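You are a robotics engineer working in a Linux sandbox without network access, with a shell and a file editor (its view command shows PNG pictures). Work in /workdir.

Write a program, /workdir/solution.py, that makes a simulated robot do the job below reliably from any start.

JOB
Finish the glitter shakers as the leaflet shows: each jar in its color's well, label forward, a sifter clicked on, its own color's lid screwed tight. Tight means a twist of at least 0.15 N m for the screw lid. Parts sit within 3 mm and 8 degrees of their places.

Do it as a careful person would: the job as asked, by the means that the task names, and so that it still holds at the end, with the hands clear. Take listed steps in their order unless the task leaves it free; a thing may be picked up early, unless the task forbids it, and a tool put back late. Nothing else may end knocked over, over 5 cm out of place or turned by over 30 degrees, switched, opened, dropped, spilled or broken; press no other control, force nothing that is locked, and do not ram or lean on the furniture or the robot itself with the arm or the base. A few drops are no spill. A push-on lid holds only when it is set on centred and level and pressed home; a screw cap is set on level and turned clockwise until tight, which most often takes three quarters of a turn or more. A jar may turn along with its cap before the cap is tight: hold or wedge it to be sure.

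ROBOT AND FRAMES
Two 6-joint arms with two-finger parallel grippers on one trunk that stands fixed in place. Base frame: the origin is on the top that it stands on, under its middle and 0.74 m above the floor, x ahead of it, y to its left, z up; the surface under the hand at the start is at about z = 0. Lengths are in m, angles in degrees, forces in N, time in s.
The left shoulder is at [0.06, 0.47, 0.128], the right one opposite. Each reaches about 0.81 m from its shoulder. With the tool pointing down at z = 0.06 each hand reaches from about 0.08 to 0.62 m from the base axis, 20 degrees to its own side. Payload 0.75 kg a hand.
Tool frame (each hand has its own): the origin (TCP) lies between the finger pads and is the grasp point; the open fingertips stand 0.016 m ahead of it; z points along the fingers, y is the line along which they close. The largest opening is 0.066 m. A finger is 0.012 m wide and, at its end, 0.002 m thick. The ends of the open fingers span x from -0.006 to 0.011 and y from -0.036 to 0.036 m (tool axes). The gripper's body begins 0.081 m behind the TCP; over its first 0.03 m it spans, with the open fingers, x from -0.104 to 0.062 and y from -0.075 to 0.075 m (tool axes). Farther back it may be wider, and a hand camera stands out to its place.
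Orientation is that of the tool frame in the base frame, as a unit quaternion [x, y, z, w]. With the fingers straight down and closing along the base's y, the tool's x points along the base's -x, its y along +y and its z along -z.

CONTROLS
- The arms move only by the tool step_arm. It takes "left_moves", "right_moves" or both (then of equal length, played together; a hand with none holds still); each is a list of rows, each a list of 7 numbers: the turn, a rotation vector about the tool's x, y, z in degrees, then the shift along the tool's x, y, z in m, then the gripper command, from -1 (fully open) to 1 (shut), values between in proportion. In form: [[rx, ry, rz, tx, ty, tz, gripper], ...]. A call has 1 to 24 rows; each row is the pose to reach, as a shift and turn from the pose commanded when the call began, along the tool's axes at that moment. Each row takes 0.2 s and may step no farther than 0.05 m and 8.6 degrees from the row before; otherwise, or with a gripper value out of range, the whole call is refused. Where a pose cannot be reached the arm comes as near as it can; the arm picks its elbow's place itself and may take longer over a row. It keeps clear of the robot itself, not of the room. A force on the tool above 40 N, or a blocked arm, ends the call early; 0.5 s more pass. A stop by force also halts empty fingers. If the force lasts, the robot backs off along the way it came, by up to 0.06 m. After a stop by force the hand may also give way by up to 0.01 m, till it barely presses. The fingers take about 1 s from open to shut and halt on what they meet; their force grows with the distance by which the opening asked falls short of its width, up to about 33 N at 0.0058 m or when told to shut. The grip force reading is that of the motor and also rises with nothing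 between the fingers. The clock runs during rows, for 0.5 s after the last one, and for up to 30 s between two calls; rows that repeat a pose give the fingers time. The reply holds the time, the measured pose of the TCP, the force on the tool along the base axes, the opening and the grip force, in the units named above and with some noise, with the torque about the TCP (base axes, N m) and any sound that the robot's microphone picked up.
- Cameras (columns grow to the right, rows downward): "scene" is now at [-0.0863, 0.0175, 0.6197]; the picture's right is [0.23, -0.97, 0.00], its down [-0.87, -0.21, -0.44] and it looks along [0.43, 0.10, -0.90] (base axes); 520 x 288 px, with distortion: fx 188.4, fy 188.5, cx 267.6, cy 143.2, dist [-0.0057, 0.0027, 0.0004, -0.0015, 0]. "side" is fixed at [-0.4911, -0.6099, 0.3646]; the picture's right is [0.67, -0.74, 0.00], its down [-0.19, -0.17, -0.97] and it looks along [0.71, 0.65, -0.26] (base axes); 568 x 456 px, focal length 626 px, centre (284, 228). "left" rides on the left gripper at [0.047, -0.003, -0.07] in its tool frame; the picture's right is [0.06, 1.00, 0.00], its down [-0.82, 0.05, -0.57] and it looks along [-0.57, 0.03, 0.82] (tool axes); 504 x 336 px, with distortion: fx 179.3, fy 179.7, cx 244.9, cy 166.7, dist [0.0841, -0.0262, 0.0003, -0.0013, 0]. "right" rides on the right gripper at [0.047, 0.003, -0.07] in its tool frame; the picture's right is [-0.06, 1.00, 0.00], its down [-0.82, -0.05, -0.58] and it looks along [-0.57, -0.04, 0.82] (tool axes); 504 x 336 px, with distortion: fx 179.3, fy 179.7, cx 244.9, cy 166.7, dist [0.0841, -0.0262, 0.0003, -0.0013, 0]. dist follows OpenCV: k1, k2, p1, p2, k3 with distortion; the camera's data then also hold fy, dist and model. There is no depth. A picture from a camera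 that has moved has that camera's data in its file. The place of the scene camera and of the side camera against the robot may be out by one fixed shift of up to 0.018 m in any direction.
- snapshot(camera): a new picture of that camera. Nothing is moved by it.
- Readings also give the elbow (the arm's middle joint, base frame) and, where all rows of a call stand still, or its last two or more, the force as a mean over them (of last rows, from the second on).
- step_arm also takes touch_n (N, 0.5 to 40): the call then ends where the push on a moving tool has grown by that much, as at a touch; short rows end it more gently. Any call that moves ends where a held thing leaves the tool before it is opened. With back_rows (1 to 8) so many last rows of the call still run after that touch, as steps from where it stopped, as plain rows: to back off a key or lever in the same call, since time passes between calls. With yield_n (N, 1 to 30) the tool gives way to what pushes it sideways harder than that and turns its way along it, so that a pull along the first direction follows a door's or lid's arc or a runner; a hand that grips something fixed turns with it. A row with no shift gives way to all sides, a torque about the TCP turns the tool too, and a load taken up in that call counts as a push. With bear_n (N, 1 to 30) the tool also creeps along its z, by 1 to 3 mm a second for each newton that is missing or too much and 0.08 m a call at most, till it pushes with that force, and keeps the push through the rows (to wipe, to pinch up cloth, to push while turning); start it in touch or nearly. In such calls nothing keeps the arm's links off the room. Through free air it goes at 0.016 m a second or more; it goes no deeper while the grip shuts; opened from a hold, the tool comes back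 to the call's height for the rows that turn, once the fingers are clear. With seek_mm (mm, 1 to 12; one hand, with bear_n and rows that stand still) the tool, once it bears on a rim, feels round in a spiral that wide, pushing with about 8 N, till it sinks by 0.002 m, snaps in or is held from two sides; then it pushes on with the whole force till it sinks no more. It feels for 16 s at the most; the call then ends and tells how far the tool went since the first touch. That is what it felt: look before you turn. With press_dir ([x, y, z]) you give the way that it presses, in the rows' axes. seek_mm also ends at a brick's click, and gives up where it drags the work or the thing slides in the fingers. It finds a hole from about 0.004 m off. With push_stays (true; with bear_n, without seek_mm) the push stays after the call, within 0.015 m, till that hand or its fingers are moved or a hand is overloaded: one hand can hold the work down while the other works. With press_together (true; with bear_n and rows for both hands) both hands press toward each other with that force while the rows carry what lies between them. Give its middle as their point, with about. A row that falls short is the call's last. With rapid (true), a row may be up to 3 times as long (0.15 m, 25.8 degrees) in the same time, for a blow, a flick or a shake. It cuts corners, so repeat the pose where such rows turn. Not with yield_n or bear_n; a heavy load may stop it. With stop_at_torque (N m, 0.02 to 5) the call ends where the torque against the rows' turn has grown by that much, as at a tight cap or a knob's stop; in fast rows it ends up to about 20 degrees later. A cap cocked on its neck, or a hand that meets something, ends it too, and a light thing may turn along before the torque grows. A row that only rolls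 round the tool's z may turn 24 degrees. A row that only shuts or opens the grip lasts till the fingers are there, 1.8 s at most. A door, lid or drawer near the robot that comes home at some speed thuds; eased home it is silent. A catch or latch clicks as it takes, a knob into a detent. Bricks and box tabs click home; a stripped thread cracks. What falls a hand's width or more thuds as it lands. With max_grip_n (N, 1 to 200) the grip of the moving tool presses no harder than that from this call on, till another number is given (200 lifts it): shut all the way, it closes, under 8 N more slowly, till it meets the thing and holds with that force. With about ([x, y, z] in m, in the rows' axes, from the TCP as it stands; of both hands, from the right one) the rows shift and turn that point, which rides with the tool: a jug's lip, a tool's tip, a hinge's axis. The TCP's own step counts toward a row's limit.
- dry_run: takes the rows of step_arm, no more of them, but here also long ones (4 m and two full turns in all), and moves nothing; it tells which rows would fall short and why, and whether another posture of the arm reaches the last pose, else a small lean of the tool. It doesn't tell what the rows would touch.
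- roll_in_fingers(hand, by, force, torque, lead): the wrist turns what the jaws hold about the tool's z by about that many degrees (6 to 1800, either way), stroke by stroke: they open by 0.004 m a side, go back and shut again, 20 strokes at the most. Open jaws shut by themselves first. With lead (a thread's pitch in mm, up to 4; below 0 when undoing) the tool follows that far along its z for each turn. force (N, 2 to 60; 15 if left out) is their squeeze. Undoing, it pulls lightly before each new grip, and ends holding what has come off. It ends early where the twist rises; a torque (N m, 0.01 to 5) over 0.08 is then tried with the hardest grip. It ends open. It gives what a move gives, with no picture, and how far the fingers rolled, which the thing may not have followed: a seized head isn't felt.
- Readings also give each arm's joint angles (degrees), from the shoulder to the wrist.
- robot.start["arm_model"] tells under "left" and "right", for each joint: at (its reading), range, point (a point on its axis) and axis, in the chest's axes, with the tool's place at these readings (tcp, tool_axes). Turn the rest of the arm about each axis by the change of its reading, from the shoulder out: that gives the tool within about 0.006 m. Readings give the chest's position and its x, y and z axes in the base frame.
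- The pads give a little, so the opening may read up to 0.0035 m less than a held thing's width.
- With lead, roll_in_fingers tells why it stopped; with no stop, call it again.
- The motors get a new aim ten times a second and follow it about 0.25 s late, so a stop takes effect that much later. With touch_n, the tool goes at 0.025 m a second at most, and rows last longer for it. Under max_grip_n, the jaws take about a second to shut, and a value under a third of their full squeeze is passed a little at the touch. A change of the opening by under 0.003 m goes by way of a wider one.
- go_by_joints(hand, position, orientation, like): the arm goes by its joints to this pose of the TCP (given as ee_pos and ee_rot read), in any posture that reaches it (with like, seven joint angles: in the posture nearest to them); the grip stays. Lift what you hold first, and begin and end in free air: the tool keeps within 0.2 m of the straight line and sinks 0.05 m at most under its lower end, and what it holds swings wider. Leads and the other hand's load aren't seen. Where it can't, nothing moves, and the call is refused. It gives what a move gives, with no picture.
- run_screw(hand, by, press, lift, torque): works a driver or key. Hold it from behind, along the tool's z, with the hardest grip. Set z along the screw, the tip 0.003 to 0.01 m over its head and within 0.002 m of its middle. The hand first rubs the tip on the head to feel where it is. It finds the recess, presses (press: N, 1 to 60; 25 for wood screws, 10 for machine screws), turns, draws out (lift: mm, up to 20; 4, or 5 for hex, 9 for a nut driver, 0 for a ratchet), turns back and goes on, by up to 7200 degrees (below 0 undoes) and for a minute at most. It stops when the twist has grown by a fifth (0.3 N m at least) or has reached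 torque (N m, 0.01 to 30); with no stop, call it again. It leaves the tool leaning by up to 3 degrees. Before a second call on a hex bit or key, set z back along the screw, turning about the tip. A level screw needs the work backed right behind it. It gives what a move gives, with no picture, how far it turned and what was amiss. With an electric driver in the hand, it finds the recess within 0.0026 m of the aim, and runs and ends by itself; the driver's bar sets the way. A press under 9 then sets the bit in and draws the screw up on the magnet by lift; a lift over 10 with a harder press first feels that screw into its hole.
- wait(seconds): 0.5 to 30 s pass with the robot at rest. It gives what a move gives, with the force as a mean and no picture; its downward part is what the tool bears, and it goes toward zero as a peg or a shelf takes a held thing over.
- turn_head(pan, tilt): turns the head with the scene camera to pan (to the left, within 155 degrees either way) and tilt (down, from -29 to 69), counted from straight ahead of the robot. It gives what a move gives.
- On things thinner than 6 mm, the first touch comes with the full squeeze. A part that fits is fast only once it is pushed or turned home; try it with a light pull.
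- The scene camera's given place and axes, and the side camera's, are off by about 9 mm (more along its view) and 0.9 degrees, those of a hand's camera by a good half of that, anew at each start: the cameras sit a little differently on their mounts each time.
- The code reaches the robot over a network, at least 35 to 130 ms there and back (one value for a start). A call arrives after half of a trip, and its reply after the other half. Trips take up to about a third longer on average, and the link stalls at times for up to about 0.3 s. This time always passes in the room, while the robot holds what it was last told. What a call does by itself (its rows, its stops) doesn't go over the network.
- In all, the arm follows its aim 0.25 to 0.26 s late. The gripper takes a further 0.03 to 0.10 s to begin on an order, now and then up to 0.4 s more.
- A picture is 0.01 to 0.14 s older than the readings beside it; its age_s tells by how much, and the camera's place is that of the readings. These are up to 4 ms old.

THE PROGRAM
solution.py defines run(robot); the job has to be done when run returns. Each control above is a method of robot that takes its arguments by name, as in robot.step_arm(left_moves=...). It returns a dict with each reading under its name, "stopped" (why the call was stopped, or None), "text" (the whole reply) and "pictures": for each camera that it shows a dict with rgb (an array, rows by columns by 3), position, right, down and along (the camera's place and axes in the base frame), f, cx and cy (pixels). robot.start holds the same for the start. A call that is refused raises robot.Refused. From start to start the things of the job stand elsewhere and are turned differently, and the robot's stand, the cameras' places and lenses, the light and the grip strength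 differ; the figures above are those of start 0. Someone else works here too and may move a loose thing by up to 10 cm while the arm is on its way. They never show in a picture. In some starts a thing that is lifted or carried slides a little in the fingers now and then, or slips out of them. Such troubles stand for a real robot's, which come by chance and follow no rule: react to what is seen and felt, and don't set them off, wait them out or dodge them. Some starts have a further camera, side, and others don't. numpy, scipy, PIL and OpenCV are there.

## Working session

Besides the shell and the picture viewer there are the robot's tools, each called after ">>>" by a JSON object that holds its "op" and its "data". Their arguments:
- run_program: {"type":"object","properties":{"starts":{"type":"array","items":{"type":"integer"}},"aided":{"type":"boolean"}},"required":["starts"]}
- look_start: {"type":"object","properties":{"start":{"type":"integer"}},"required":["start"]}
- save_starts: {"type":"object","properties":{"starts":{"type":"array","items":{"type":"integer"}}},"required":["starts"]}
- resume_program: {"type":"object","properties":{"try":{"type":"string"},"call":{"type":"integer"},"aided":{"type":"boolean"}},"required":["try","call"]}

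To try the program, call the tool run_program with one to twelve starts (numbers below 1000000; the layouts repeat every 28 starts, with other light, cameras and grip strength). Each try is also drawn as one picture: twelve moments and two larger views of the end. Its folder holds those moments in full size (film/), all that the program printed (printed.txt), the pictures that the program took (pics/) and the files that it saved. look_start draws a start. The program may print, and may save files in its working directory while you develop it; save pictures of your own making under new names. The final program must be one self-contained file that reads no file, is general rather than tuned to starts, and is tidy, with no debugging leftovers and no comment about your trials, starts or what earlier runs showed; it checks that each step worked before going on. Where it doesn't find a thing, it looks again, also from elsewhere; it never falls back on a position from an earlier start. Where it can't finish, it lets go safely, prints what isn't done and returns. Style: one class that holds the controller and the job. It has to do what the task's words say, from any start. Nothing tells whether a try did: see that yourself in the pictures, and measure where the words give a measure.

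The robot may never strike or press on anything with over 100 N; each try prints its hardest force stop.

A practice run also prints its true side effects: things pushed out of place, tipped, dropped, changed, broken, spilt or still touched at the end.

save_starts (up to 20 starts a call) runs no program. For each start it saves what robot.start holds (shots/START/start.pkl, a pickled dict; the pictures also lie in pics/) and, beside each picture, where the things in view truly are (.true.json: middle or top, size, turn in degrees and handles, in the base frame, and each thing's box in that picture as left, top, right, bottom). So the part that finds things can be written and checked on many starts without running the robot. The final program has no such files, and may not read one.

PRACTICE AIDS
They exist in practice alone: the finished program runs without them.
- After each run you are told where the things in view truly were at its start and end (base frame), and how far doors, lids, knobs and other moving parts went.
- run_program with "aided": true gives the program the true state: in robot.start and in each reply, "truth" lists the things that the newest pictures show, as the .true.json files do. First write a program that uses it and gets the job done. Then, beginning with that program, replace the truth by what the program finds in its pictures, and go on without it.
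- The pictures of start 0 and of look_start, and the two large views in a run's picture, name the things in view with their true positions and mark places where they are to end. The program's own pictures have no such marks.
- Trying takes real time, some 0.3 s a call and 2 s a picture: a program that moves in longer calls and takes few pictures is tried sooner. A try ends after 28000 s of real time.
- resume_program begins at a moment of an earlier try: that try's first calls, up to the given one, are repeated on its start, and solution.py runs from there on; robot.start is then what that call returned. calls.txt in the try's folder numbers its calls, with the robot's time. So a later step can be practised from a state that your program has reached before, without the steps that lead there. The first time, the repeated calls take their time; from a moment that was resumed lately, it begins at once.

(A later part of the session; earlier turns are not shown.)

```bash
cd /workdir; cat parts/p0_head.py parts/p1_geom.py
```

```text
"""Finish the glitter shakers: jars into their wells, sifters clicked on, lids screwed tight.

The arms' readings and the cameras' mounts are a few millimetres and degrees off, so every
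picture also calibrates the robot: the outlines of known things are fitted to it, and one least
squares problem ties all these sightings, the places of the things and the robot's errors together.
Moves are planned against a model of the table and driven with the joints' friction allowed for.
"""
from collections import Counter
from itertools import product
from types import SimpleNamespace as Record

import cv2
import numpy as np
from scipy.optimize import linear_sum_assignment
from scipy.spatial.transform import Rotation

DEG = np.pi / 180
UP = np.array([0.0, 0.0, 1.0])
HANDS = ("left", "right")
OTHER = {"left": "right", "right": "left"}
SIDE = {"left": 1, "right": -1}

# The arms. Joints: swing, shoulder, elbow, forearm roll, wrist pitch, wrist roll. The robot keeps
# each hand out of a cylinder (radius, height) round that arm's base.
SHOULDER = {hand: np.array([0.06, 0.47 * SIDE[hand], 0.128]) for hand in HANDS}
LINKS = np.array([[0, 0, 0], [0.0595, 0, 0.3], [0, 0, 0.3], [0, 0, 0], [0, 0, 0], [0, 0, 0.2]])
JOINT_AXES = (2, 1, 1, 2, 1, 2)
JOINT_LOW = np.array([-170, -100, 23, -170, 10, -167]) * DEG
JOINT_HIGH = np.array([170, 67, 172, 170, 122, 167]) * DEG
BASE_GUARD = (0.112, 0.088)
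OPEN = 0.066
TIP = 0.016

# How far off each arm may be: joint zeros, sag of shoulder and elbow, base, camera place and turn.
ARM_DOUBT = np.r_[np.array([0.6, 0.6, 0.6, 2, 0.8, 3, 0.3, 0.3]) * DEG, [0.003] * 3, [0.005] * 3, [0.6 * DEG] * 3]
SCENE_DOUBT = np.r_[[0.01] * 3, [1 * DEG] * 3]
ERRORS_OF = {"left": slice(0, 17), "right": slice(17, 34), "scene": slice(34, 40)}

# The things. Each has its origin in the middle of its foot; labels face along its -y. The wells
# follow the caddy's x in the leaflet's order of colours.
COLOURS = ("pink", "white", "green", "purple")
KINDS = ("jar", "sifter", "lid")
UPRIGHT, ON_SIDE, UPSIDE_DOWN = 0, 1, 2
CADDY = np.array([0.15, 0.042, 0.038])
WELL_HALF = 0.0219
WELL_PITCH = 0.072
WELL_FLOOR = 0.01
WELL_DEPTH = CADDY[2] - WELL_FLOOR
JAR_HALF = 0.0202
JAR_SHOULDER = 0.070
NECK_RADIUS = 0.019
HEIGHT = {"jar": 0.087, "sifter": 0.0098, "lid": 0.021}
RADIUS = {"jar": 0.0149, "sifter": 0.0179, "lid": 0.0215}
SEAT_HEIGHT = {"jar": 0.0, "sifter": 0.079, "lid": 0.071}
SHEET = np.array([[0.21, -0.094, 0.003], [0.21, 0.05, 0.265]])
TRAYS = ((0.1, 0.145), (0.1, 0.1))
TRAY_FLOOR = 0.004
TRAY_RIM = 0.01

# The twist at which a lid is left, well over the 0.15 N m asked for, the least turn that its
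# thread takes, and how far it sinks for each radian.
TIGHT = 0.25
LEAST_TURN = 200 * DEG
LEAD = 0.003 / (2 * np.pi)

# How they look: tints against the table's, a label's tint against its jar's, the heights of its three
# lines of print and of the gaps round them, and the least merit with which an outline has to fit
# when the part stands or lies.
TINT = {"pink": [0.47, 0.17], "white": [0.1, 0.02], "green": [-0.35, -0.13], "purple": [0.3, 0.45]}
LABEL_TINT = {"pink": [-0.3, -0.22], "white": [0.045, -0.078], "green": [0.4, 0.0], "purple": [-0.08, -0.4]}
PRINT_HEIGHTS = np.array([32.5, 37.5, 42.5, 47, 51, 54.5, 58.5]) / 1000
LEAST_MERIT = {"jar": (0.35, 0.4), "sifter": (0.54, 0.44), "lid": (0.54, 0.5)}

# How each kind of part is held: its width, what the fingers read on it, the point of the tool that lies
# on its axis, that point's height over its foot (and a higher one, to clear a rim), how far past the
# axis leaning fingers reach, and how far over its grip the hand takes a look. A lying jar may also be
# taken near its foot, or by its upper side alone.
WIDTH = {"jar": 2 * JAR_HALF, "sifter": 2 * RADIUS["sifter"], "lid": 2 * RADIUS["lid"]}
GRIPPED = {"jar": 0.0403, "sifter": 0.0345, "lid": 0.0411}
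GRIP_POINT = {"jar": [0.002, 0, 0.004], "sifter": [0.004, 0, TIP], "lid": [0.001, 0, TIP]}
GRIP_HEIGHTS = {"jar": [0.054, 0.061], "sifter": [0.0025, 0.007], "lid": [0.005, 0.011]}
GRIP_DEPTH = {"jar": 0.0, "sifter": 0.005, "lid": 0.005}
HOVER = {"jar": 0.06, "sifter": 0.035, "lid": 0.04}
LYING_JAR_GRIPS = [(0.054, -0.021), (0.061, -0.021), (0.022, -0.021)]

# How far the fingers may lean from a part's axis when it stands, lies or is upside down: first the leans
# that let it be turned upright by a quarter, then those that only move it. The shift from a part's seat
# at which the hand's camera sees that seat past the part.
PITCHES = (((0, 10, 18, 26, 34, 42, -12, -22, -32, -42),),
           ((35, 42, 48, 55, -35, -42), (90, 75, 105, 120, -90, -75, -105, -120)),
           ((132, 138, -132, -138), (180, 165, 150, -165, -150)))
PEEK = {"jar": [-0.03, 0, -0.1], "sifter": [-0.03, 0, -0.05], "lid": [-0.03, 0, -0.05]}

# Where a part is tried, in the tool's axes from where it seems to belong, until it goes in or over.
PROBES = np.array([[0, 0, 0], [2, 0, 0], [-2, 0, 0], [1, 1.7, 0], [-1, -1.7, 0], [1, -1.7, 0], [-1, 1.7, 0]]) / 1000

# Views of the table for each hand: degrees inward round its shoulder, radius, degrees of wrist turn.
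PARKED = (-70, 0.3, 0)
SWEEP = ((-18, 0.34, 90), (-15, 0.26, 125), (0, 0.38, 125), (3, 0.34, 90), (25, 0.34, 90), (50, 0.34, 90),
         (72, 0.34, 90), (90, 0.2, 125), (76, 0.38, 0), (105, 0.2, -90), (120, 0.26, -90), (80, 0.35, -90),
         (55, 0.36, -90), (50, 0.43, 0), (30, 0.48, -45), (30, 0.36, -90), (22, 0.43, 0), (5, 0.36, -90))
TABLE = np.array([[-0.1, -0.64], [0.74, 0.66]])


# ---------------------------------------------------------------------------------------------
# Geometry and kinematics


def turn(axis, angle):
    """Rotation matrices about the x, y or z axis (0, 1, 2), for one angle or an array of them."""
    angle = np.asarray(angle, float)
    i, j = (axis + 1) % 3, (axis + 2) % 3
    out = np.zeros(angle.shape + (3, 3))
    out[..., axis, axis] = 1
    out[..., i, i] = out[..., j, j] = np.cos(angle)
    out[..., j, i] = np.sin(angle)
    out[..., i, j] = -np.sin(angle)
    return out


def rotation(vector):
    return Rotation.from_rotvec(vector).as_matrix()


def rotation_vector(matrix):
    return Rotation.from_matrix(matrix).as_rotvec()


def transposed(matrix):
    return np.swapaxes(matrix, -1, -2)


def apply(matrix, vector):
    return (matrix @ np.asarray(vector, float)[..., None])[..., 0]


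def norm(vector):
    return np.linalg.norm(vector, axis=-1)


def wrap(angle, period=2 * np.pi):
    return (angle + period / 2) % period - period / 2


def heading(angle):
    return np.stack([np.cos(angle), np.sin(angle), np.zeros_like(angle)], -1)


def bearing(vector):
    return np.arctan2(vector[..., 1], vector[..., 0])


def downward(yaw, pitch=0.0):
    """Tool axes with the fingers down and the camera looking along yaw; pitch leans them that way."""
    return turn(2, yaw) @ turn(1, np.pi - np.asarray(pitch))


def yaw_of(tool):
    return wrap(bearing(tool[..., 1]) - np.pi / 2)


def forward(joints):
    """Place and axes of the tool, and a point and the axis of each joint, from the shoulder."""
    axes, place = np.eye(3), np.zeros(joints.shape[:-1] + (3,))
    points, lines = [], []
    for k, axis in enumerate(JOINT_AXES):
        axes = axes @ turn(axis, joints[..., k])
        points.append(place)
        lines.append(axes[..., axis])
        place = place + axes @ LINKS[k]
    return place, axes, np.stack(points, -2), np.stack(lines, -2)


def inverse(place, axes):
    """Joint angles, elbow up, for a tool pose given from the shoulder."""
    wrist = place - apply(axes, LINKS[5])
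    upper, fore = norm(LINKS[1]), norm(LINKS[2])
    crank = np.arctan2(LINKS[1, 0], LINKS[1, 2])
    bend = np.arccos(np.clip((norm(wrist) ** 2 - upper**2 - fore**2) / (2 * upper * fore), -1, 1))
    lean = np.arctan2(norm(wrist[..., :2]), wrist[..., 2])
    shoulder = lean - crank - np.arctan2(fore * np.sin(bend), upper + fore * np.cos(bend))
    rest = transposed(turn(2, bearing(wrist)) @ turn(1, shoulder + bend + crank)) @ axes
    return np.stack([bearing(wrist), shoulder, bend + crank, bearing(rest[..., 2]),
                     np.arccos(np.clip(rest[..., 2, 2], -1, 1)), np.arctan2(rest[..., 2, 1], -rest[..., 2, 0])], -1)


def levers(joints):
    """How far the arm's weight hangs out from the shoulder and from the elbow, each up to about 1."""
    elbow = np.sin(joints[..., 1] + joints[..., 2])
    return np.stack([0.6 * np.sin(joints[..., 1] + 0.2) + 0.45 * elbow, elbow], -1)


def joint_errors(joints, errors):
    out = np.zeros_like(joints) + errors[:6]
    out[..., 1:3] += levers(joints) * errors[6:8]
    return out


def swing(start, goal, centre, step):
    """Poses from one to another, swinging round the shoulder, so the wrist never rolls past its end."""
    ends = []
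    for place, axes in (start, goal):
        out, yaw = place - centre, yaw_of(axes)
        ends.append(np.r_[bearing(out), norm(out[:2]), out[2], wrap(yaw - bearing(out)),
                          rotation_vector(downward(yaw).T @ axes)])
    change = ends[1] - ends[0]
    length = norm([change[0] * max(ends[0][1], ends[1][1]), change[1], change[2]])
    angle = norm([change[0] + change[3], *change[4:]])
    count = int(np.ceil(max(length / step, angle / min(7 * DEG, step * 5), 1)))
    way = ends[0] + change * np.arange(1, count + 1)[:, None] / count
    places = centre + heading(way[:, 0]) * way[:, 1:2] + UP * way[:, 2:3]
    return places, downward(way[:, 0] + way[:, 3]) @ rotation(way[:, 4:])


def station(hand, inward, radius, wrist, height):
    """A pose over the table, fingers down, given in degrees round that hand's shoulder."""
    toward = -SIDE[hand] * inward * DEG
    return (SHOULDER[hand] * [1, 1, 0] + heading(toward) * radius + UP * height,
            downward(toward - SIDE[hand] * wrist * DEG))


def upright(yaw, tip=UPRIGHT):
    """A thing's axes: tipped by quarter turns toward its x, then turned by its yaw."""
    return turn(2, yaw) @ turn(1, tip * np.pi / 2)


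def hold_for(kind, tool, height, depth=0.0):
    """A part's place and axes in the frame of a tool with these axes that grips it at that height and depth."""
    return GRIP_POINT[kind] - np.array([depth * tool[0, 2], 0, height]) @ tool, tool.T


def tool_for(hold, place, axes):
    """The pose of the tool when the part that it so holds has that place and those axes."""
    tool = axes @ transposed(hold[1])
    return place - apply(tool, hold[0]), tool


def solid(centre, axes, half, rounding=0.0):
    """A box whose upright edges are rounded; with no width of its own it is a cylinder."""
    return np.r_[centre, np.ravel(axes), half, rounding]


def cylinder(foot, radius, height):
    return solid(foot + UP * height / 2, np.eye(3), [0, 0, height / 2], radius)


def rod(start, end, radius):
    along = (end - start) / norm(end - start)
    axes = turn(2, bearing(along)) @ turn(1, np.arccos(along[2]))
    return solid((start + end) / 2, axes, [0, 0, norm(end - start) / 2], radius)


def distance_to(solids, points):
    """Distance from each point to the nearest of the solids, below zero inside one."""
    nearest = np.full(points.shape[:-1], np.inf)
    for body in solids:
        out = np.abs((points - body[:3]) @ body[3:12].reshape(3, 3)) - body[12:15]
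        x, y, z = out[..., 0], out[..., 1], out[..., 2]
        side = np.hypot(np.maximum(x, 0), np.maximum(y, 0)) + np.minimum(np.maximum(x, y), 0) - body[15]
        apart = np.hypot(np.maximum(side, 0), np.maximum(z, 0)) + np.minimum(np.maximum(side, z), 0)
        nearest = np.minimum(nearest, apart)
    return nearest


def near(solids, points, reach):
    """Those of the solids that may come within reach of any of the points."""
    low, high = points.reshape(-1, 3).min(0), points.reshape(-1, 3).max(0)
    return [body for body in solids
            if norm(np.clip(body[:3], low, high) - body[:3]) < norm(body[12:15]) + body[15] + reach]


def hand_balls(gap):
    """Balls (x, y, z, radius) in the tool frame that cover the fingers, the gripper and its cameras."""
    balls = []
    for side in (-1, 1):
        for rise in (0.0015, 0.008, 0.016, 0.027, 0.042, 0.06, 0.08):
            taper = min(rise, 0.06)
            radius = 0.0012 + 0.27 * taper
            front, back = 0.0102 + 0.17 * taper - radius, -0.0025 - 0.35 * taper + radius
            for x in np.linspace(back, front, 3 if rise < 0.02 else 2):
                balls.append([x, side * (gap / 2 + radius), TIP - rise, radius])
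        balls += [[x, side * y, -0.1, 0.02] for x in (-0.018, 0.018) for y in (0.02, 0.057)]
        balls += [[-0.085, side * 0.01, -0.102, 0.022], [-0.085, side * 0.01, -0.125, 0.024]]
    balls += [[0.05, 0, -0.078, 0.014], [-0.05, 0, -0.125, 0.02], [0, 0, -0.14, 0.04], [0, 0, -0.2, 0.042]]
    return np.array(balls)


def part_balls(kind):
    """Balls that cover a carried part, in its own frame."""
    if kind == "jar":
        return np.array([[x, y, z, 0.007] for x in (-0.0142, 0.0142) for y in (-0.0142, 0.0142)
                         for z in (0.007, 0.025, 0.045, 0.063)] + [[0, 0, 0.072, 0.017]])
    rim = heading(np.arange(8) * np.pi / 4) * (RADIUS[kind] - 0.005)
    return np.array([[x, y, z, 0.005] for x, y, _ in rim for z in (0.005, HEIGHT[kind] - 0.005)])


def axes_of(thing):
    """A thing's axes. A fallen jar that is propped on something leans off those that it would have lying."""
    axes = upright(thing.yaw, thing.tip)
    return axes if thing.lean is None else axes @ thing.lean


def middle_of(thing):
    return thing.place + axes_of(thing)[:, 2] * HEIGHT[thing.kind] / 2


def half_height(part):
    return np.abs(axes_of(part)[2]) @ [WIDTH[part.kind], WIDTH[part.kind], HEIGHT[part.kind]] / 2


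def resting(kind, tip, spot, yaw, lean=None):
    """A part that rests with its middle over that spot."""
    part = Record(kind=kind, tip=tip, yaw=yaw, lean=lean, colour=None, place=np.zeros(3), seat=None)
    part.place = spot + UP * half_height(part) - middle_of(part)
    return part


def part_solids(kind, place, axes, margin=0.0):
    middle, half = place + axes[:, 2] * HEIGHT[kind] / 2, [0, 0, HEIGHT[kind] / 2]
    if kind != "jar":
        return [solid(middle, axes, half, RADIUS[kind] + margin)]
    body = [JAR_HALF - 0.003, JAR_HALF - 0.003, JAR_SHOULDER / 2]
    return [solid(place + axes[:, 2] * body[2], axes, body, 0.003 + margin),
            solid(middle, axes, half, NECK_RADIUS + margin)]


def solids_of(thing):
    axes = axes_of(thing)
    if thing.kind == "caddy":
        return [solid(thing.place + UP * CADDY[2] / 2, axes, CADDY * [1, 1, 0.5])]
    if thing.kind == "tray":
        x, y = np.array(thing.half) - 0.002
        rims = [([side * x, 0], [0.002, y]) for side in (-1, 1)] + [([0, side * y], [x, 0.002]) for side in (-1, 1)]
        return [solid(thing.place + axes @ [*at, TRAY_RIM / 2], axes, [*half, TRAY_RIM / 2]) for at, half in rims]
    if thing.kind == "leaflet":
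        (half, front, _), rise = SHEET[0], SHEET[1] - SHEET[0]
        sheet = solid(thing.place + axes @ (SHEET.mean(0) * [0, 1, 1]), axes @ turn(0, -np.arctan2(*rise[1:])),
                      [half, 0.003, norm(rise) / 2])
        return [sheet, solid(thing.place, axes, [half, -front, 0.003]),
                solid(thing.place + axes @ [0, 0.05, 0.1], axes, [half, 0.045, 0.1])]
    return part_solids(thing.kind, thing.place, axes)


def footprint(thing):
    return solid(thing.place, axes_of(thing), [*thing.half, 0.05])


def robot_solids():
    """The camera post and the arms' bases."""
    out = [cylinder(np.zeros(3), 0.048, 0.06), rod(np.array([0, 0, 0.05]), np.array([-0.14, 0, 0.6]), 0.025)]
    for shoulder in SHOULDER.values():
        foot = shoulder * [1, 1, 0]
        out += [cylinder(foot, 0.105, 0.01), cylinder(foot, 0.072, 0.08), cylinder(foot, 0.05, 0.17)]
    return out
```

```bash
cd /workdir; cat parts/p3_find.py parts/p5_survey.py
```

```text
# ---------------------------------------------------------------------------------------------
# Finding things. A picture is laid flat on a level grid, where outlines keep their size.


def level_grid(low, high, step):
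    x, y = np.meshgrid(np.arange(low[0], high[0], step), np.arange(low[1], high[1], step), indexing="ij")
    return np.stack([x, y, np.zeros_like(x)], -1)


def laid_flat(view, points, screens=()):
    """The directions of the picture's edges at a level grid of points, and which of these it shows."""
    pixels = project(view, points)
    image = sample(view.smooth, pixels)
    seen = in_picture(view, pixels).astype(np.uint8)
    coarse = ~hidden(view.place, points[2::4, 2::4], screens)
    seen &= cv2.resize(coarse.astype(np.uint8), seen.shape[::-1], interpolation=cv2.INTER_NEAREST)
    return edge_directions(image) * seen[..., None], seen.astype(np.float32)


def level_match(grain, seen, edges, yaw, step):
    """For a level outline centred on each cell: how well the edges follow it, and what share of it shows."""
    points, along = edges[:, :3] @ turn(2, yaw).T, edges[:, 3:] @ turn(2, yaw).T
    half = int(norm(points[:, :2]).max() / step) + 1
    cells = tuple((np.round(points[:, :2] / step).astype(int) + half).T)
    kernel = np.zeros((2 * half + 1, 2 * half + 1, 3), np.float32)
    np.add.at(kernel, cells, np.c_[doubled(along[:, :2] * [1, -1]), np.ones(len(edges))] / len(edges))
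    sums = [cv2.filter2D(layer, -1, kernel[..., k], borderType=cv2.BORDER_CONSTANT)
            for k, layer in enumerate((grain[..., 0], grain[..., 1], seen))]
    return sums[0] + sums[1], sums[2]


def find_level(view, thing, yaws, middle, reach, taken=(), step=0.004):
    """The place within reach of a middle, and the yaw, at which the caddy or a tray fits best, and how well."""
    edges = outline(thing, None) if thing.kind == "caddy" else rectangle(*thing.half, TRAY_RIM / 2, 0.006)
    border = reach + norm(thing.half)
    grid = level_grid(middle - border, middle + border, step)
    grain, seen = laid_flat(view, grid + UP * edges[0, 2])
    grain = cv2.GaussianBlur(grain, (0, 0), 0.8)
    allowed = (np.abs(grid[..., :2] - middle) <= reach).all(-1) & (distance_to(taken, grid) > 0.03)
    merit = np.array([level_match(grain, seen, edges, yaw, step)[0] * allowed for yaw in yaws])
    best = np.unravel_index(merit.argmax(), merit.shape)
    return grid[best[1:]], yaws[best[0]], merit[best]


def plan_of(kind, tip):
    """A part's outline from straight above, round its middle, and the yaws at which that differs."""
    if tip != ON_SIDE:
        return ring(RADIUS[kind], HEIGHT[kind], 72), np.zeros(1)
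    if kind == "jar":
        middle = (JAR_SHOULDER - HEIGHT[kind]) / 2
        return rectangle(JAR_SHOULDER / 2, JAR_HALF, 1.6 * JAR_HALF, 0.002, middle), np.arange(0, 360, 15) * DEG
    return rectangle(HEIGHT[kind] / 2, RADIUS[kind], 1.4 * RADIUS[kind], 0.002), np.arange(0, 360, 20) * DEG


def likely_places(views, grid, kind, tip, screens, count):
    """The cells of a grid over which the views together best show such a part, each with a yaw."""
    edges, yaws = plan_of(kind, tip)
    step, tops = grid[1, 0, 0] - grid[0, 0, 0], grid + UP * (edges[0, 2] + TRAY_FLOOR / 2)
    total, weights = np.zeros((2, len(yaws)) + grid.shape[:2], np.float32)
    for view in views:
        sharp = sharpness(view, tops)
        if sharp.any():
            window = tuple(slice(max(cells.min() - 4, 0), cells.max() + 5) for cells in np.nonzero(sharp))
            grain, seen = laid_flat(view, tops[window], screens)
            for k, yaw in enumerate(yaws):
                match, share = level_match(grain, seen, edges, yaw, step)
                weight = sharp[window] * (share > 0.5)
                total[k][window] += weight * cv2.dilate(match, np.ones((3, 3)))
                weights[k][window] += weight * share
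    merits = total / (weights + 0.15)
    merit, found = cv2.GaussianBlur(merits.max(0), (0, 0), 1), []
    while len(found) < count and merit.max() > 0.25:
        best = np.unravel_index(merit.argmax(), merit.shape)
        found.append((grid[best], yaws[merits[:, best[0], best[1]].argmax()]))
        merit[norm(grid - grid[best]) < 0.016] = 0
    return found


def sharpness(view, points):
    """How much a view counts at these points of the table: 1 from close above, 0 from far or aslant."""
    away = norm(points - view.place)
    size = away / view.focal[0] * np.sqrt(away / np.maximum(view.place[2] - points[..., 2], 0.01))
    return np.clip(0.002 / size, 0, 1) ** 3 * (size < (0.0035 if view.name in HANDS else 0.006))


def weighed(views, point):
    """The views that show a point about as well as the best do, each with its weight."""
    weights = [sharpness(view, point) for view in views]
    return [(view, weight) for view, weight in zip(views, weights) if weight > 0.3 * np.sort(weights)[-4:].mean()]


def assurance(part):
    """A part's merit, lessened where little of it was seen."""
    return part.merit * part.seen / (part.seen + 0.5)


def find_leaflet(view):
    """The place and yaw of the leaflet, which stands behind the work and faces the robot."""
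    edges = outline(Record(kind="leaflet"), None)[::2]
    places = level_grid([0.44, -0.2], [0.74, 0.22], 0.008).reshape(-1, 3)
    yaws = np.arange(-105, -74, 3) * DEG
    merit = np.array([agreement(view, edges, places, turn(2, yaw), 1.5) for yaw in yaws])
    best = np.unravel_index(merit.argmax(), merit.shape)
    return places[best[1]], yaws[best[0]]


def find_wall(view, screens):
    """The wall at which the table ends, as a solid that stands a little proud of it."""
    edges = line([0, TABLE[0, 1], 0], [0, TABLE[1, 1], 0], 0.01)
    places, yaws = np.outer(np.arange(0.58, 0.82, 0.002), [1, 0, 0]), np.arange(-3, 3.1, 0.5) * DEG
    edges = edges[~hidden(view.place, edges[:, :3] + places.mean(0), screens)]
    merit = np.array([agreement(view, edges, places, turn(2, yaw), 0) for yaw in yaws])
    best = np.unravel_index(merit.argmax(), merit.shape)
    return solid(places[best[1]] + [0.1, 0, 0.4], turn(2, yaws[best[0]]), [0.108, 1, 0.4])


def find_heaps(view, known):
    """Cylinders that cover the large coloured things, such as cloth, which are none of the known ones."""
    step = 0.005
    grid = level_grid(*TABLE, step) + UP * 0.025
    pixels = project(view, grid)
    coloured = norm(tint(sample(view.smooth, pixels)) - view.cast) > 0.25
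    coloured &= in_picture(view, pixels) & ~hidden(view.place, grid, known) & (grid[..., 0] > 0)
    depth = step * cv2.distanceTransform(cv2.medianBlur(coloured.astype(np.uint8), 5), cv2.DIST_L2, 5)
    count, blobs = cv2.connectedComponents((depth > 0.015).astype(np.uint8))
    depth *= np.isin(blobs, [k for k in range(1, count) if depth[blobs == k].max() > 0.045])
    heaps = []
    while len(heaps) < 12 and depth.max() > 0:
        best = np.unravel_index(depth.argmax(), depth.shape)
        heaps.append(cylinder(grid[best] * [1, 1, 0], depth[best] + 0.01, min(0.025 + depth[best], 0.075)))
        depth[norm(grid - grid[best]) < depth[best]] = 0
    return heaps



    # -- Finding the things --------------------------------------------------------------------

    def survey(self):
        """Look the table over, calibrate the robot on the furniture, and find the parts."""
        for hand in HANDS:
            self.glide(hand, *station(hand, *PARKED, 0.25))
        views = [self.find_furniture()]
        for hand in HANDS:
            sweep = self.sweep(hand, 0.22)
            self.calibrate(hand, sweep)
            views += sweep
        self.aim_views(views)
        self.face_caddy(views)
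        self.set_place(self.of_kind("leaflet")[0], *find_leaflet(views[0]))
        self.sight_all(views, self.things, 0.008)
        self.heaps = [find_wall(views[0], self.screens(views[0]))]
        self.heaps += find_heaps(views[0], self.screens(views[0]) + [footprint(tray) for tray in self.of_kind("tray")])
        self.find_parts(views, TABLE, fallen=False)

    def overview(self, pan=0, tilt=62):
        self.use(None)
        self.call("turn_head", pan=pan, tilt=tilt)
        return self.picture("scene")

    def sweep(self, hand, height, aside=0):
        poses = [station(hand, inward + aside, *rest, height) for inward, *rest in SWEEP]
        return [self.view_from(hand, pose) for pose in poses if self.clearance(hand, *pose, OPEN) > 0.01]

    def view_from(self, hand, pose):
        self.travel(hand, *pose)
        return self.picture(hand)

    def find_furniture(self):
        """Find the caddy, the trays and the leaflet with the head's camera; gives the view that shows them."""
        for pan, tilt in ((0, 62), (15, 55), (-15, 55), (0, 48)):
            view, self.things = self.overview(pan, tilt), []
            for kind, half in (("caddy", CADDY[:2]), ("tray", TRAYS[0]), ("tray", TRAYS[1])):
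                place, yaw, merit = find_level(view, Record(kind=kind, half=half), np.arange(-180, 0, 3) * DEG,
                                               TABLE.mean(0), (TABLE[1] - TABLE[0]) / 2, map(footprint, self.things))
                if merit > 0.4:
                    self.add_thing(kind, place, yaw, half=half)
            if len(self.things) == 3:
                break
        if not self.of_kind("caddy"):
            raise Trouble("the caddy is nowhere to be seen")
        self.caddy = self.of_kind("caddy")[0]
        self.sight_all([view], self.things)
        self.add_thing("leaflet", *find_leaflet(view))
        return view

    def best_views(self, views, things):
        pairs = [(view, thing) for view in views for thing in things]
        return sorted(pairs, key=lambda pair: -self.visible_outline(*pair)[1] * sharpness(pair[0], pair[1].place))

    def fit_afar(self, view, thing, reach, turns):
        """As fit, for the caddy or a tray that may lie far from where it is expected."""
        found = Record(**vars(thing))
        found.place, found.yaw, _ = find_level(view, thing, thing.yaw + turns * DEG, thing.place[:2], reach)
        edges, share = self.visible_outline(view, found, [thing, *self.of_kind(*KINDS)])
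        if share < 0.3:
            return None
        fit = fit_outline(view, edges, found.place, axes_of(found), [0.01] * 3 + [3 * DEG] * 3,
                          (8, 6, 4, 3, 2, 1.5, 1.5))
        return fit if fit.share > 0.7 else None

    def calibrate(self, hand, views):
        """Find an arm's errors from how the furniture and its own fingers lie in its views."""
        found = 0
        for view, thing in self.best_views(views, self.of_kind("caddy", "tray"))[:10]:
            self.aim_views([view])
            fit = self.fit_afar(view, thing, 0.03 if found else 0.07, np.arange(-12, 13, 2))
            if fit:
                self.keep_sighting(view, thing.mark, fit)
                self.adjust(4)
                found += 1
        self.aim_views(views)
        self.sight_fingers(hand, views)
        self.adjust()

    def side_tint(self, view, thing, axes, middle, half_width, half_height):
        """How much a view counts for a patch that faces along -y of these axes, and the patch's tint."""
        x, z = np.meshgrid(np.linspace(-half_width, half_width, 11), np.linspace(-half_height, half_height, 7))
        points = thing.place + (middle + np.stack([x, 0 * x, z], -1).reshape(-1, 3)) @ axes.T
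        ray, pixels = points.mean(0) - view.place, project(view, points)
        facing = ray @ axes[:, 1] / norm(ray)
        seen = in_picture(view, pixels) & (facing > 0.17)
        if seen.mean() > 0.7:
            seen &= ~hidden(view.place, points, self.screens(view, [thing]))
        if seen.mean() < 0.7:
            return 0, np.zeros(2)
        size = norm(ray) / view.focal[0] / np.sqrt(facing)
        return np.clip((0.0042 - size) / 0.0015, 0, 1), np.median(tint(sample(view.smooth, pixels[seen])), 0)

    def face_caddy(self, views):
        """Turn the caddy's frame so that its -y side is the one with stickers, which are bluer than wood."""
        evidence = 0
        for view in views:
            for sign, axes in ((1, axes_of(self.caddy)), (-1, turn(2, self.caddy.yaw + np.pi))):
                for index in (1, 2, 3):
                    middle = well_offset(index) + [0, -CADDY[1], CADDY[2] / 2]
                    weight, colour = self.side_tint(view, self.caddy, axes, middle, 0.012, 0.006)
                    evidence += sign * weight * (0.25 - (colour - view.cast) @ [1, -1])
        if evidence < -0.3:
            self.set_place(self.caddy, self.caddy.place, self.caddy.yaw + np.pi)

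    def print_contrast(self, view, jar, axes):
        """How much darker than the gaps between them the lines of a label are on a jar's -y side."""
        x, z = np.broadcast_arrays(np.linspace(-0.009, 0.009, 19),
                                   np.add.outer(PRINT_HEIGHTS, np.arange(-5, 6) / 2000)[..., None])
        points = jar.place + np.stack([x, 0 * x - JAR_HALF, z], -1) @ axes.T
        level = np.log(sample(view.smooth, project(view, points)).mean((2, 3)) + 12)
        darker = (level[:-2:2] + level[2::2]) / 2 - level[1::2]
        return np.minimum(darker[0], darker[1] + darker[2]).max()

    def read_label(self, view, jar):
        """Add what a view says on which side of a jar bears the label. On white, only print proves it."""
        way = np.array(LABEL_TINT[jar.colour])
        for side in range(4):
            axes = turn(2, jar.yaw + side * np.pi / 2)
            upper, label = self.side_tint(view, jar, axes, [0, -JAR_HALF, 0.05], 0.011, 0.007)
            lower, plain = self.side_tint(view, jar, axes, [0, -JAR_HALF, 0.0175], 0.011, 0.0065)
            evidence = np.clip((label - plain) @ way / (way @ way) - 0.45, -0.45, 0.45)
            if jar.colour == "white":
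                evidence = min(evidence, 20 * max(self.print_contrast(view, jar, axes) - 0.015, 0))
            jar.label[side] += min(upper, lower) * evidence

    def label_turn(self, jar):
        """How far round from a jar's -y side its label is, or None while that is in doubt."""
        second, best = np.sort(jar.label)[-2:]
        return jar.label.argmax() * np.pi / 2 if best - second > 0.35 and best > -0.2 else None

    def match(self, views, part, shifts, blur=0, but=()):
        """Move a part by that shift with which it fits the weighed views best; note how well it fits and is seen."""
        total, weights = np.zeros(len(shifts)), 0
        for view, weight in views:
            edges, share = self.visible_outline(view, part, but)
            if share > 0.35:
                total += weight * share * agreement(view, edges, part.place + shifts, axes_of(part), blur)
                weights += weight * share
        part.place, part.merit, part.seen = part.place + shifts[total.argmax()], total.max() / (weights + 0.15), weights
        return part

    def examine(self, views, part, but=()):
        """A part as it fits the views best nearby; a merit over 1 bears it out."""
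        views = weighed(views, middle_of(part))
        coarse = np.arange(-10, 11, 10) if part.tip == ON_SIDE else np.arange(-45, 45, 9) if part.kind == "jar" else [0]
        for step, turns in ((0.002, coarse), (0.0007, [-4, 0, 4] if len(coarse) > 1 else [0])):
            shifts, floor = step * level_grid([-2, -2], [3, 3], 1).reshape(-1, 3), self.floor_under(part)
            trials = [resting(part.kind, part.tip, floor, part.yaw + by * DEG, part.lean) for by in turns]
            part = max((self.match(views, trial, shifts, but=but) for trial in trials), key=lambda trial: trial.merit)
        doubts = sum(kind == part.kind and tip == part.tip and norm(place - part.place) < 0.015
                     for kind, tip, place in self.misses)
        part.merit = part.merit / LEAST_MERIT[part.kind][part.tip % 2] * 0.8**doubts
        return part

    def leaning_jar(self, views, spot):
        """The jar that fits the views best near a spot, if it may lean any way and at any height."""
        best = sorted(weighed(views, spot), key=lambda pair: -pair[1] * self.shows(pair[0], spot))[:5]
        shifts = np.array(list(product(*[np.arange(-30, 31, 6)] * 2, (-4, 8, 20, 32)))) / 1000
        leans = [turn(1, dip * DEG) @ turn(2, roll * DEG) for dip, roll in product((-60, -40, -20, 15, 35), (0, 45))]
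        jars = [self.match(best, resting("jar", ON_SIDE, spot * [1, 1, 0], yaw, lean), shifts, 2)
                for lean, yaw in product(leans, np.arange(0, 360, 20) * DEG)]
        for kept, reaches in ((60, (7, 5)), (30, (5, 3)), (12, (3, 2)), (4, (2, 1.5))):
            jars = sorted(filter(self.room_for, jars), key=assurance)[-kept:] or jars[-1:]
            for jar in jars:
                for view, _ in best:
                    edges, share = self.visible_outline(view, jar)
                    if share > 0.35:
                        fit = fit_outline(view, edges, jar.place, axes_of(jar), [0.001] * 3 + [2 * DEG] * 3, reaches)
                        jar.place, jar.lean = fit.place, upright(jar.yaw, ON_SIDE).T @ fit.axes
                self.match(best, jar, np.zeros((1, 3)))
        jar = max(jars, key=assurance)
        quarters = turn(2, np.arange(4) * np.pi / 2)
        jar.lean = jar.lean @ quarters[np.argmin((axes_of(jar) @ quarters)[:, 2, 0])]
        return self.examine(views, jar)

    def shows(self, view, point):
        return in_picture(view, project(view, point)) and not hidden(view.place, point[None], self.screens(view))[0]

    def colour_costs(self, views, part):
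        """How far a part's tint is from that of each colour."""
        middle = part.place + UP * HEIGHT[part.kind] if part.tip == UPRIGHT else middle_of(part)
        points = middle + level_grid([-0.009] * 2, [0.01] * 2, 0.003).reshape(-1, 3)
        total, weights = np.zeros(2), 1e-6
        for view in views:
            pixels = project(view, points)
            if in_picture(view, pixels).all() and not hidden(view.place, points, self.screens(view, [part])).any():
                colours = sample(view.smooth, pixels)
                weight = sharpness(view, middle) * (0.1 if np.median(colours.max(1)) > 250 else 1)
                total, weights = total + weight * (np.median(tint(colours), 0) - view.cast), weights + weight
        return norm(total / weights - [TINT[colour] for colour in COLOURS]) ** 2

    def room_for(self, part):
        solids, middle = self.obstacles(self.of_kind("tray")), middle_of(part)
        if part.tip == ON_SIDE:
            return distance_to(solids, middle) > 0.003
        return distance_to(solids, middle + np.outer([0, 0.4], UP * HEIGHT[part.kind])).min() > 0.012

    def candidates(self, views, region, fallen):
        """The missing parts as they may be in a region: upright on the table; if fallen, also lying or on the caddy."""
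        grids, screens = [level_grid(*region, 0.002)], self.obstacles(self.of_kind("tray"))
        if fallen:
            half = np.abs(axes_of(self.caddy)[:2, :2]) @ CADDY[:2] + 0.05
            grids.append(level_grid(self.caddy.place[:2] - half, self.caddy.place[:2] + half, 0.002) + UP * CADDY[2])
        for kind in KINDS:
            missing = 4 - len(self.of_kind(kind))
            for grid, tip in product(grids, (UPRIGHT, ON_SIDE) if fallen else (UPRIGHT,)) if missing else ():
                for spot, yaw in likely_places(views, grid, kind, tip, screens, 2 * missing + 3):
                    yield resting(kind, tip, spot, yaw)
        if fallen and len(self.of_kind("jar")) < 4:
            yield from (resting("jar", UPRIGHT, self.seat_of("jar", index), self.caddy.yaw) for index in range(4))

    def find_parts(self, views, region, fallen):
        """Add the missing parts that these views show in a region of the table, those best borne out first."""
        trials = [self.examine(views, trial) for trial in self.candidates(views, region, fallen)
                  if self.room_for(trial)]
        found = []
        for trial in sorted(trials, key=assurance, reverse=True):
            if trial.merit > 1 and len(self.of_kind(trial.kind)) < 4 and self.room_for(trial):
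                found.append(self.add_thing(trial.kind, trial.place, trial.yaw, trial.tip, trial.lean))
        self.sight_all(views, found)
        for kind in ("jar", "lid"):
            parts = [part for part in found if part.kind == kind]
            free = [k for k, colour in enumerate(COLOURS) if all(part.colour != colour for part in self.of_kind(kind))]
            costs = np.array([self.colour_costs(views, part)[free] for part in parts]).reshape(len(parts), len(free))
            for row, column in zip(*linear_sum_assignment(costs)):
                parts[row].colour = COLOURS[free[column]]
        for jar in self.of_kind("jar"):
            if jar.tip == UPRIGHT and any(jar is part for part in found):
                for view in views:
                    self.read_label(view, jar)
```

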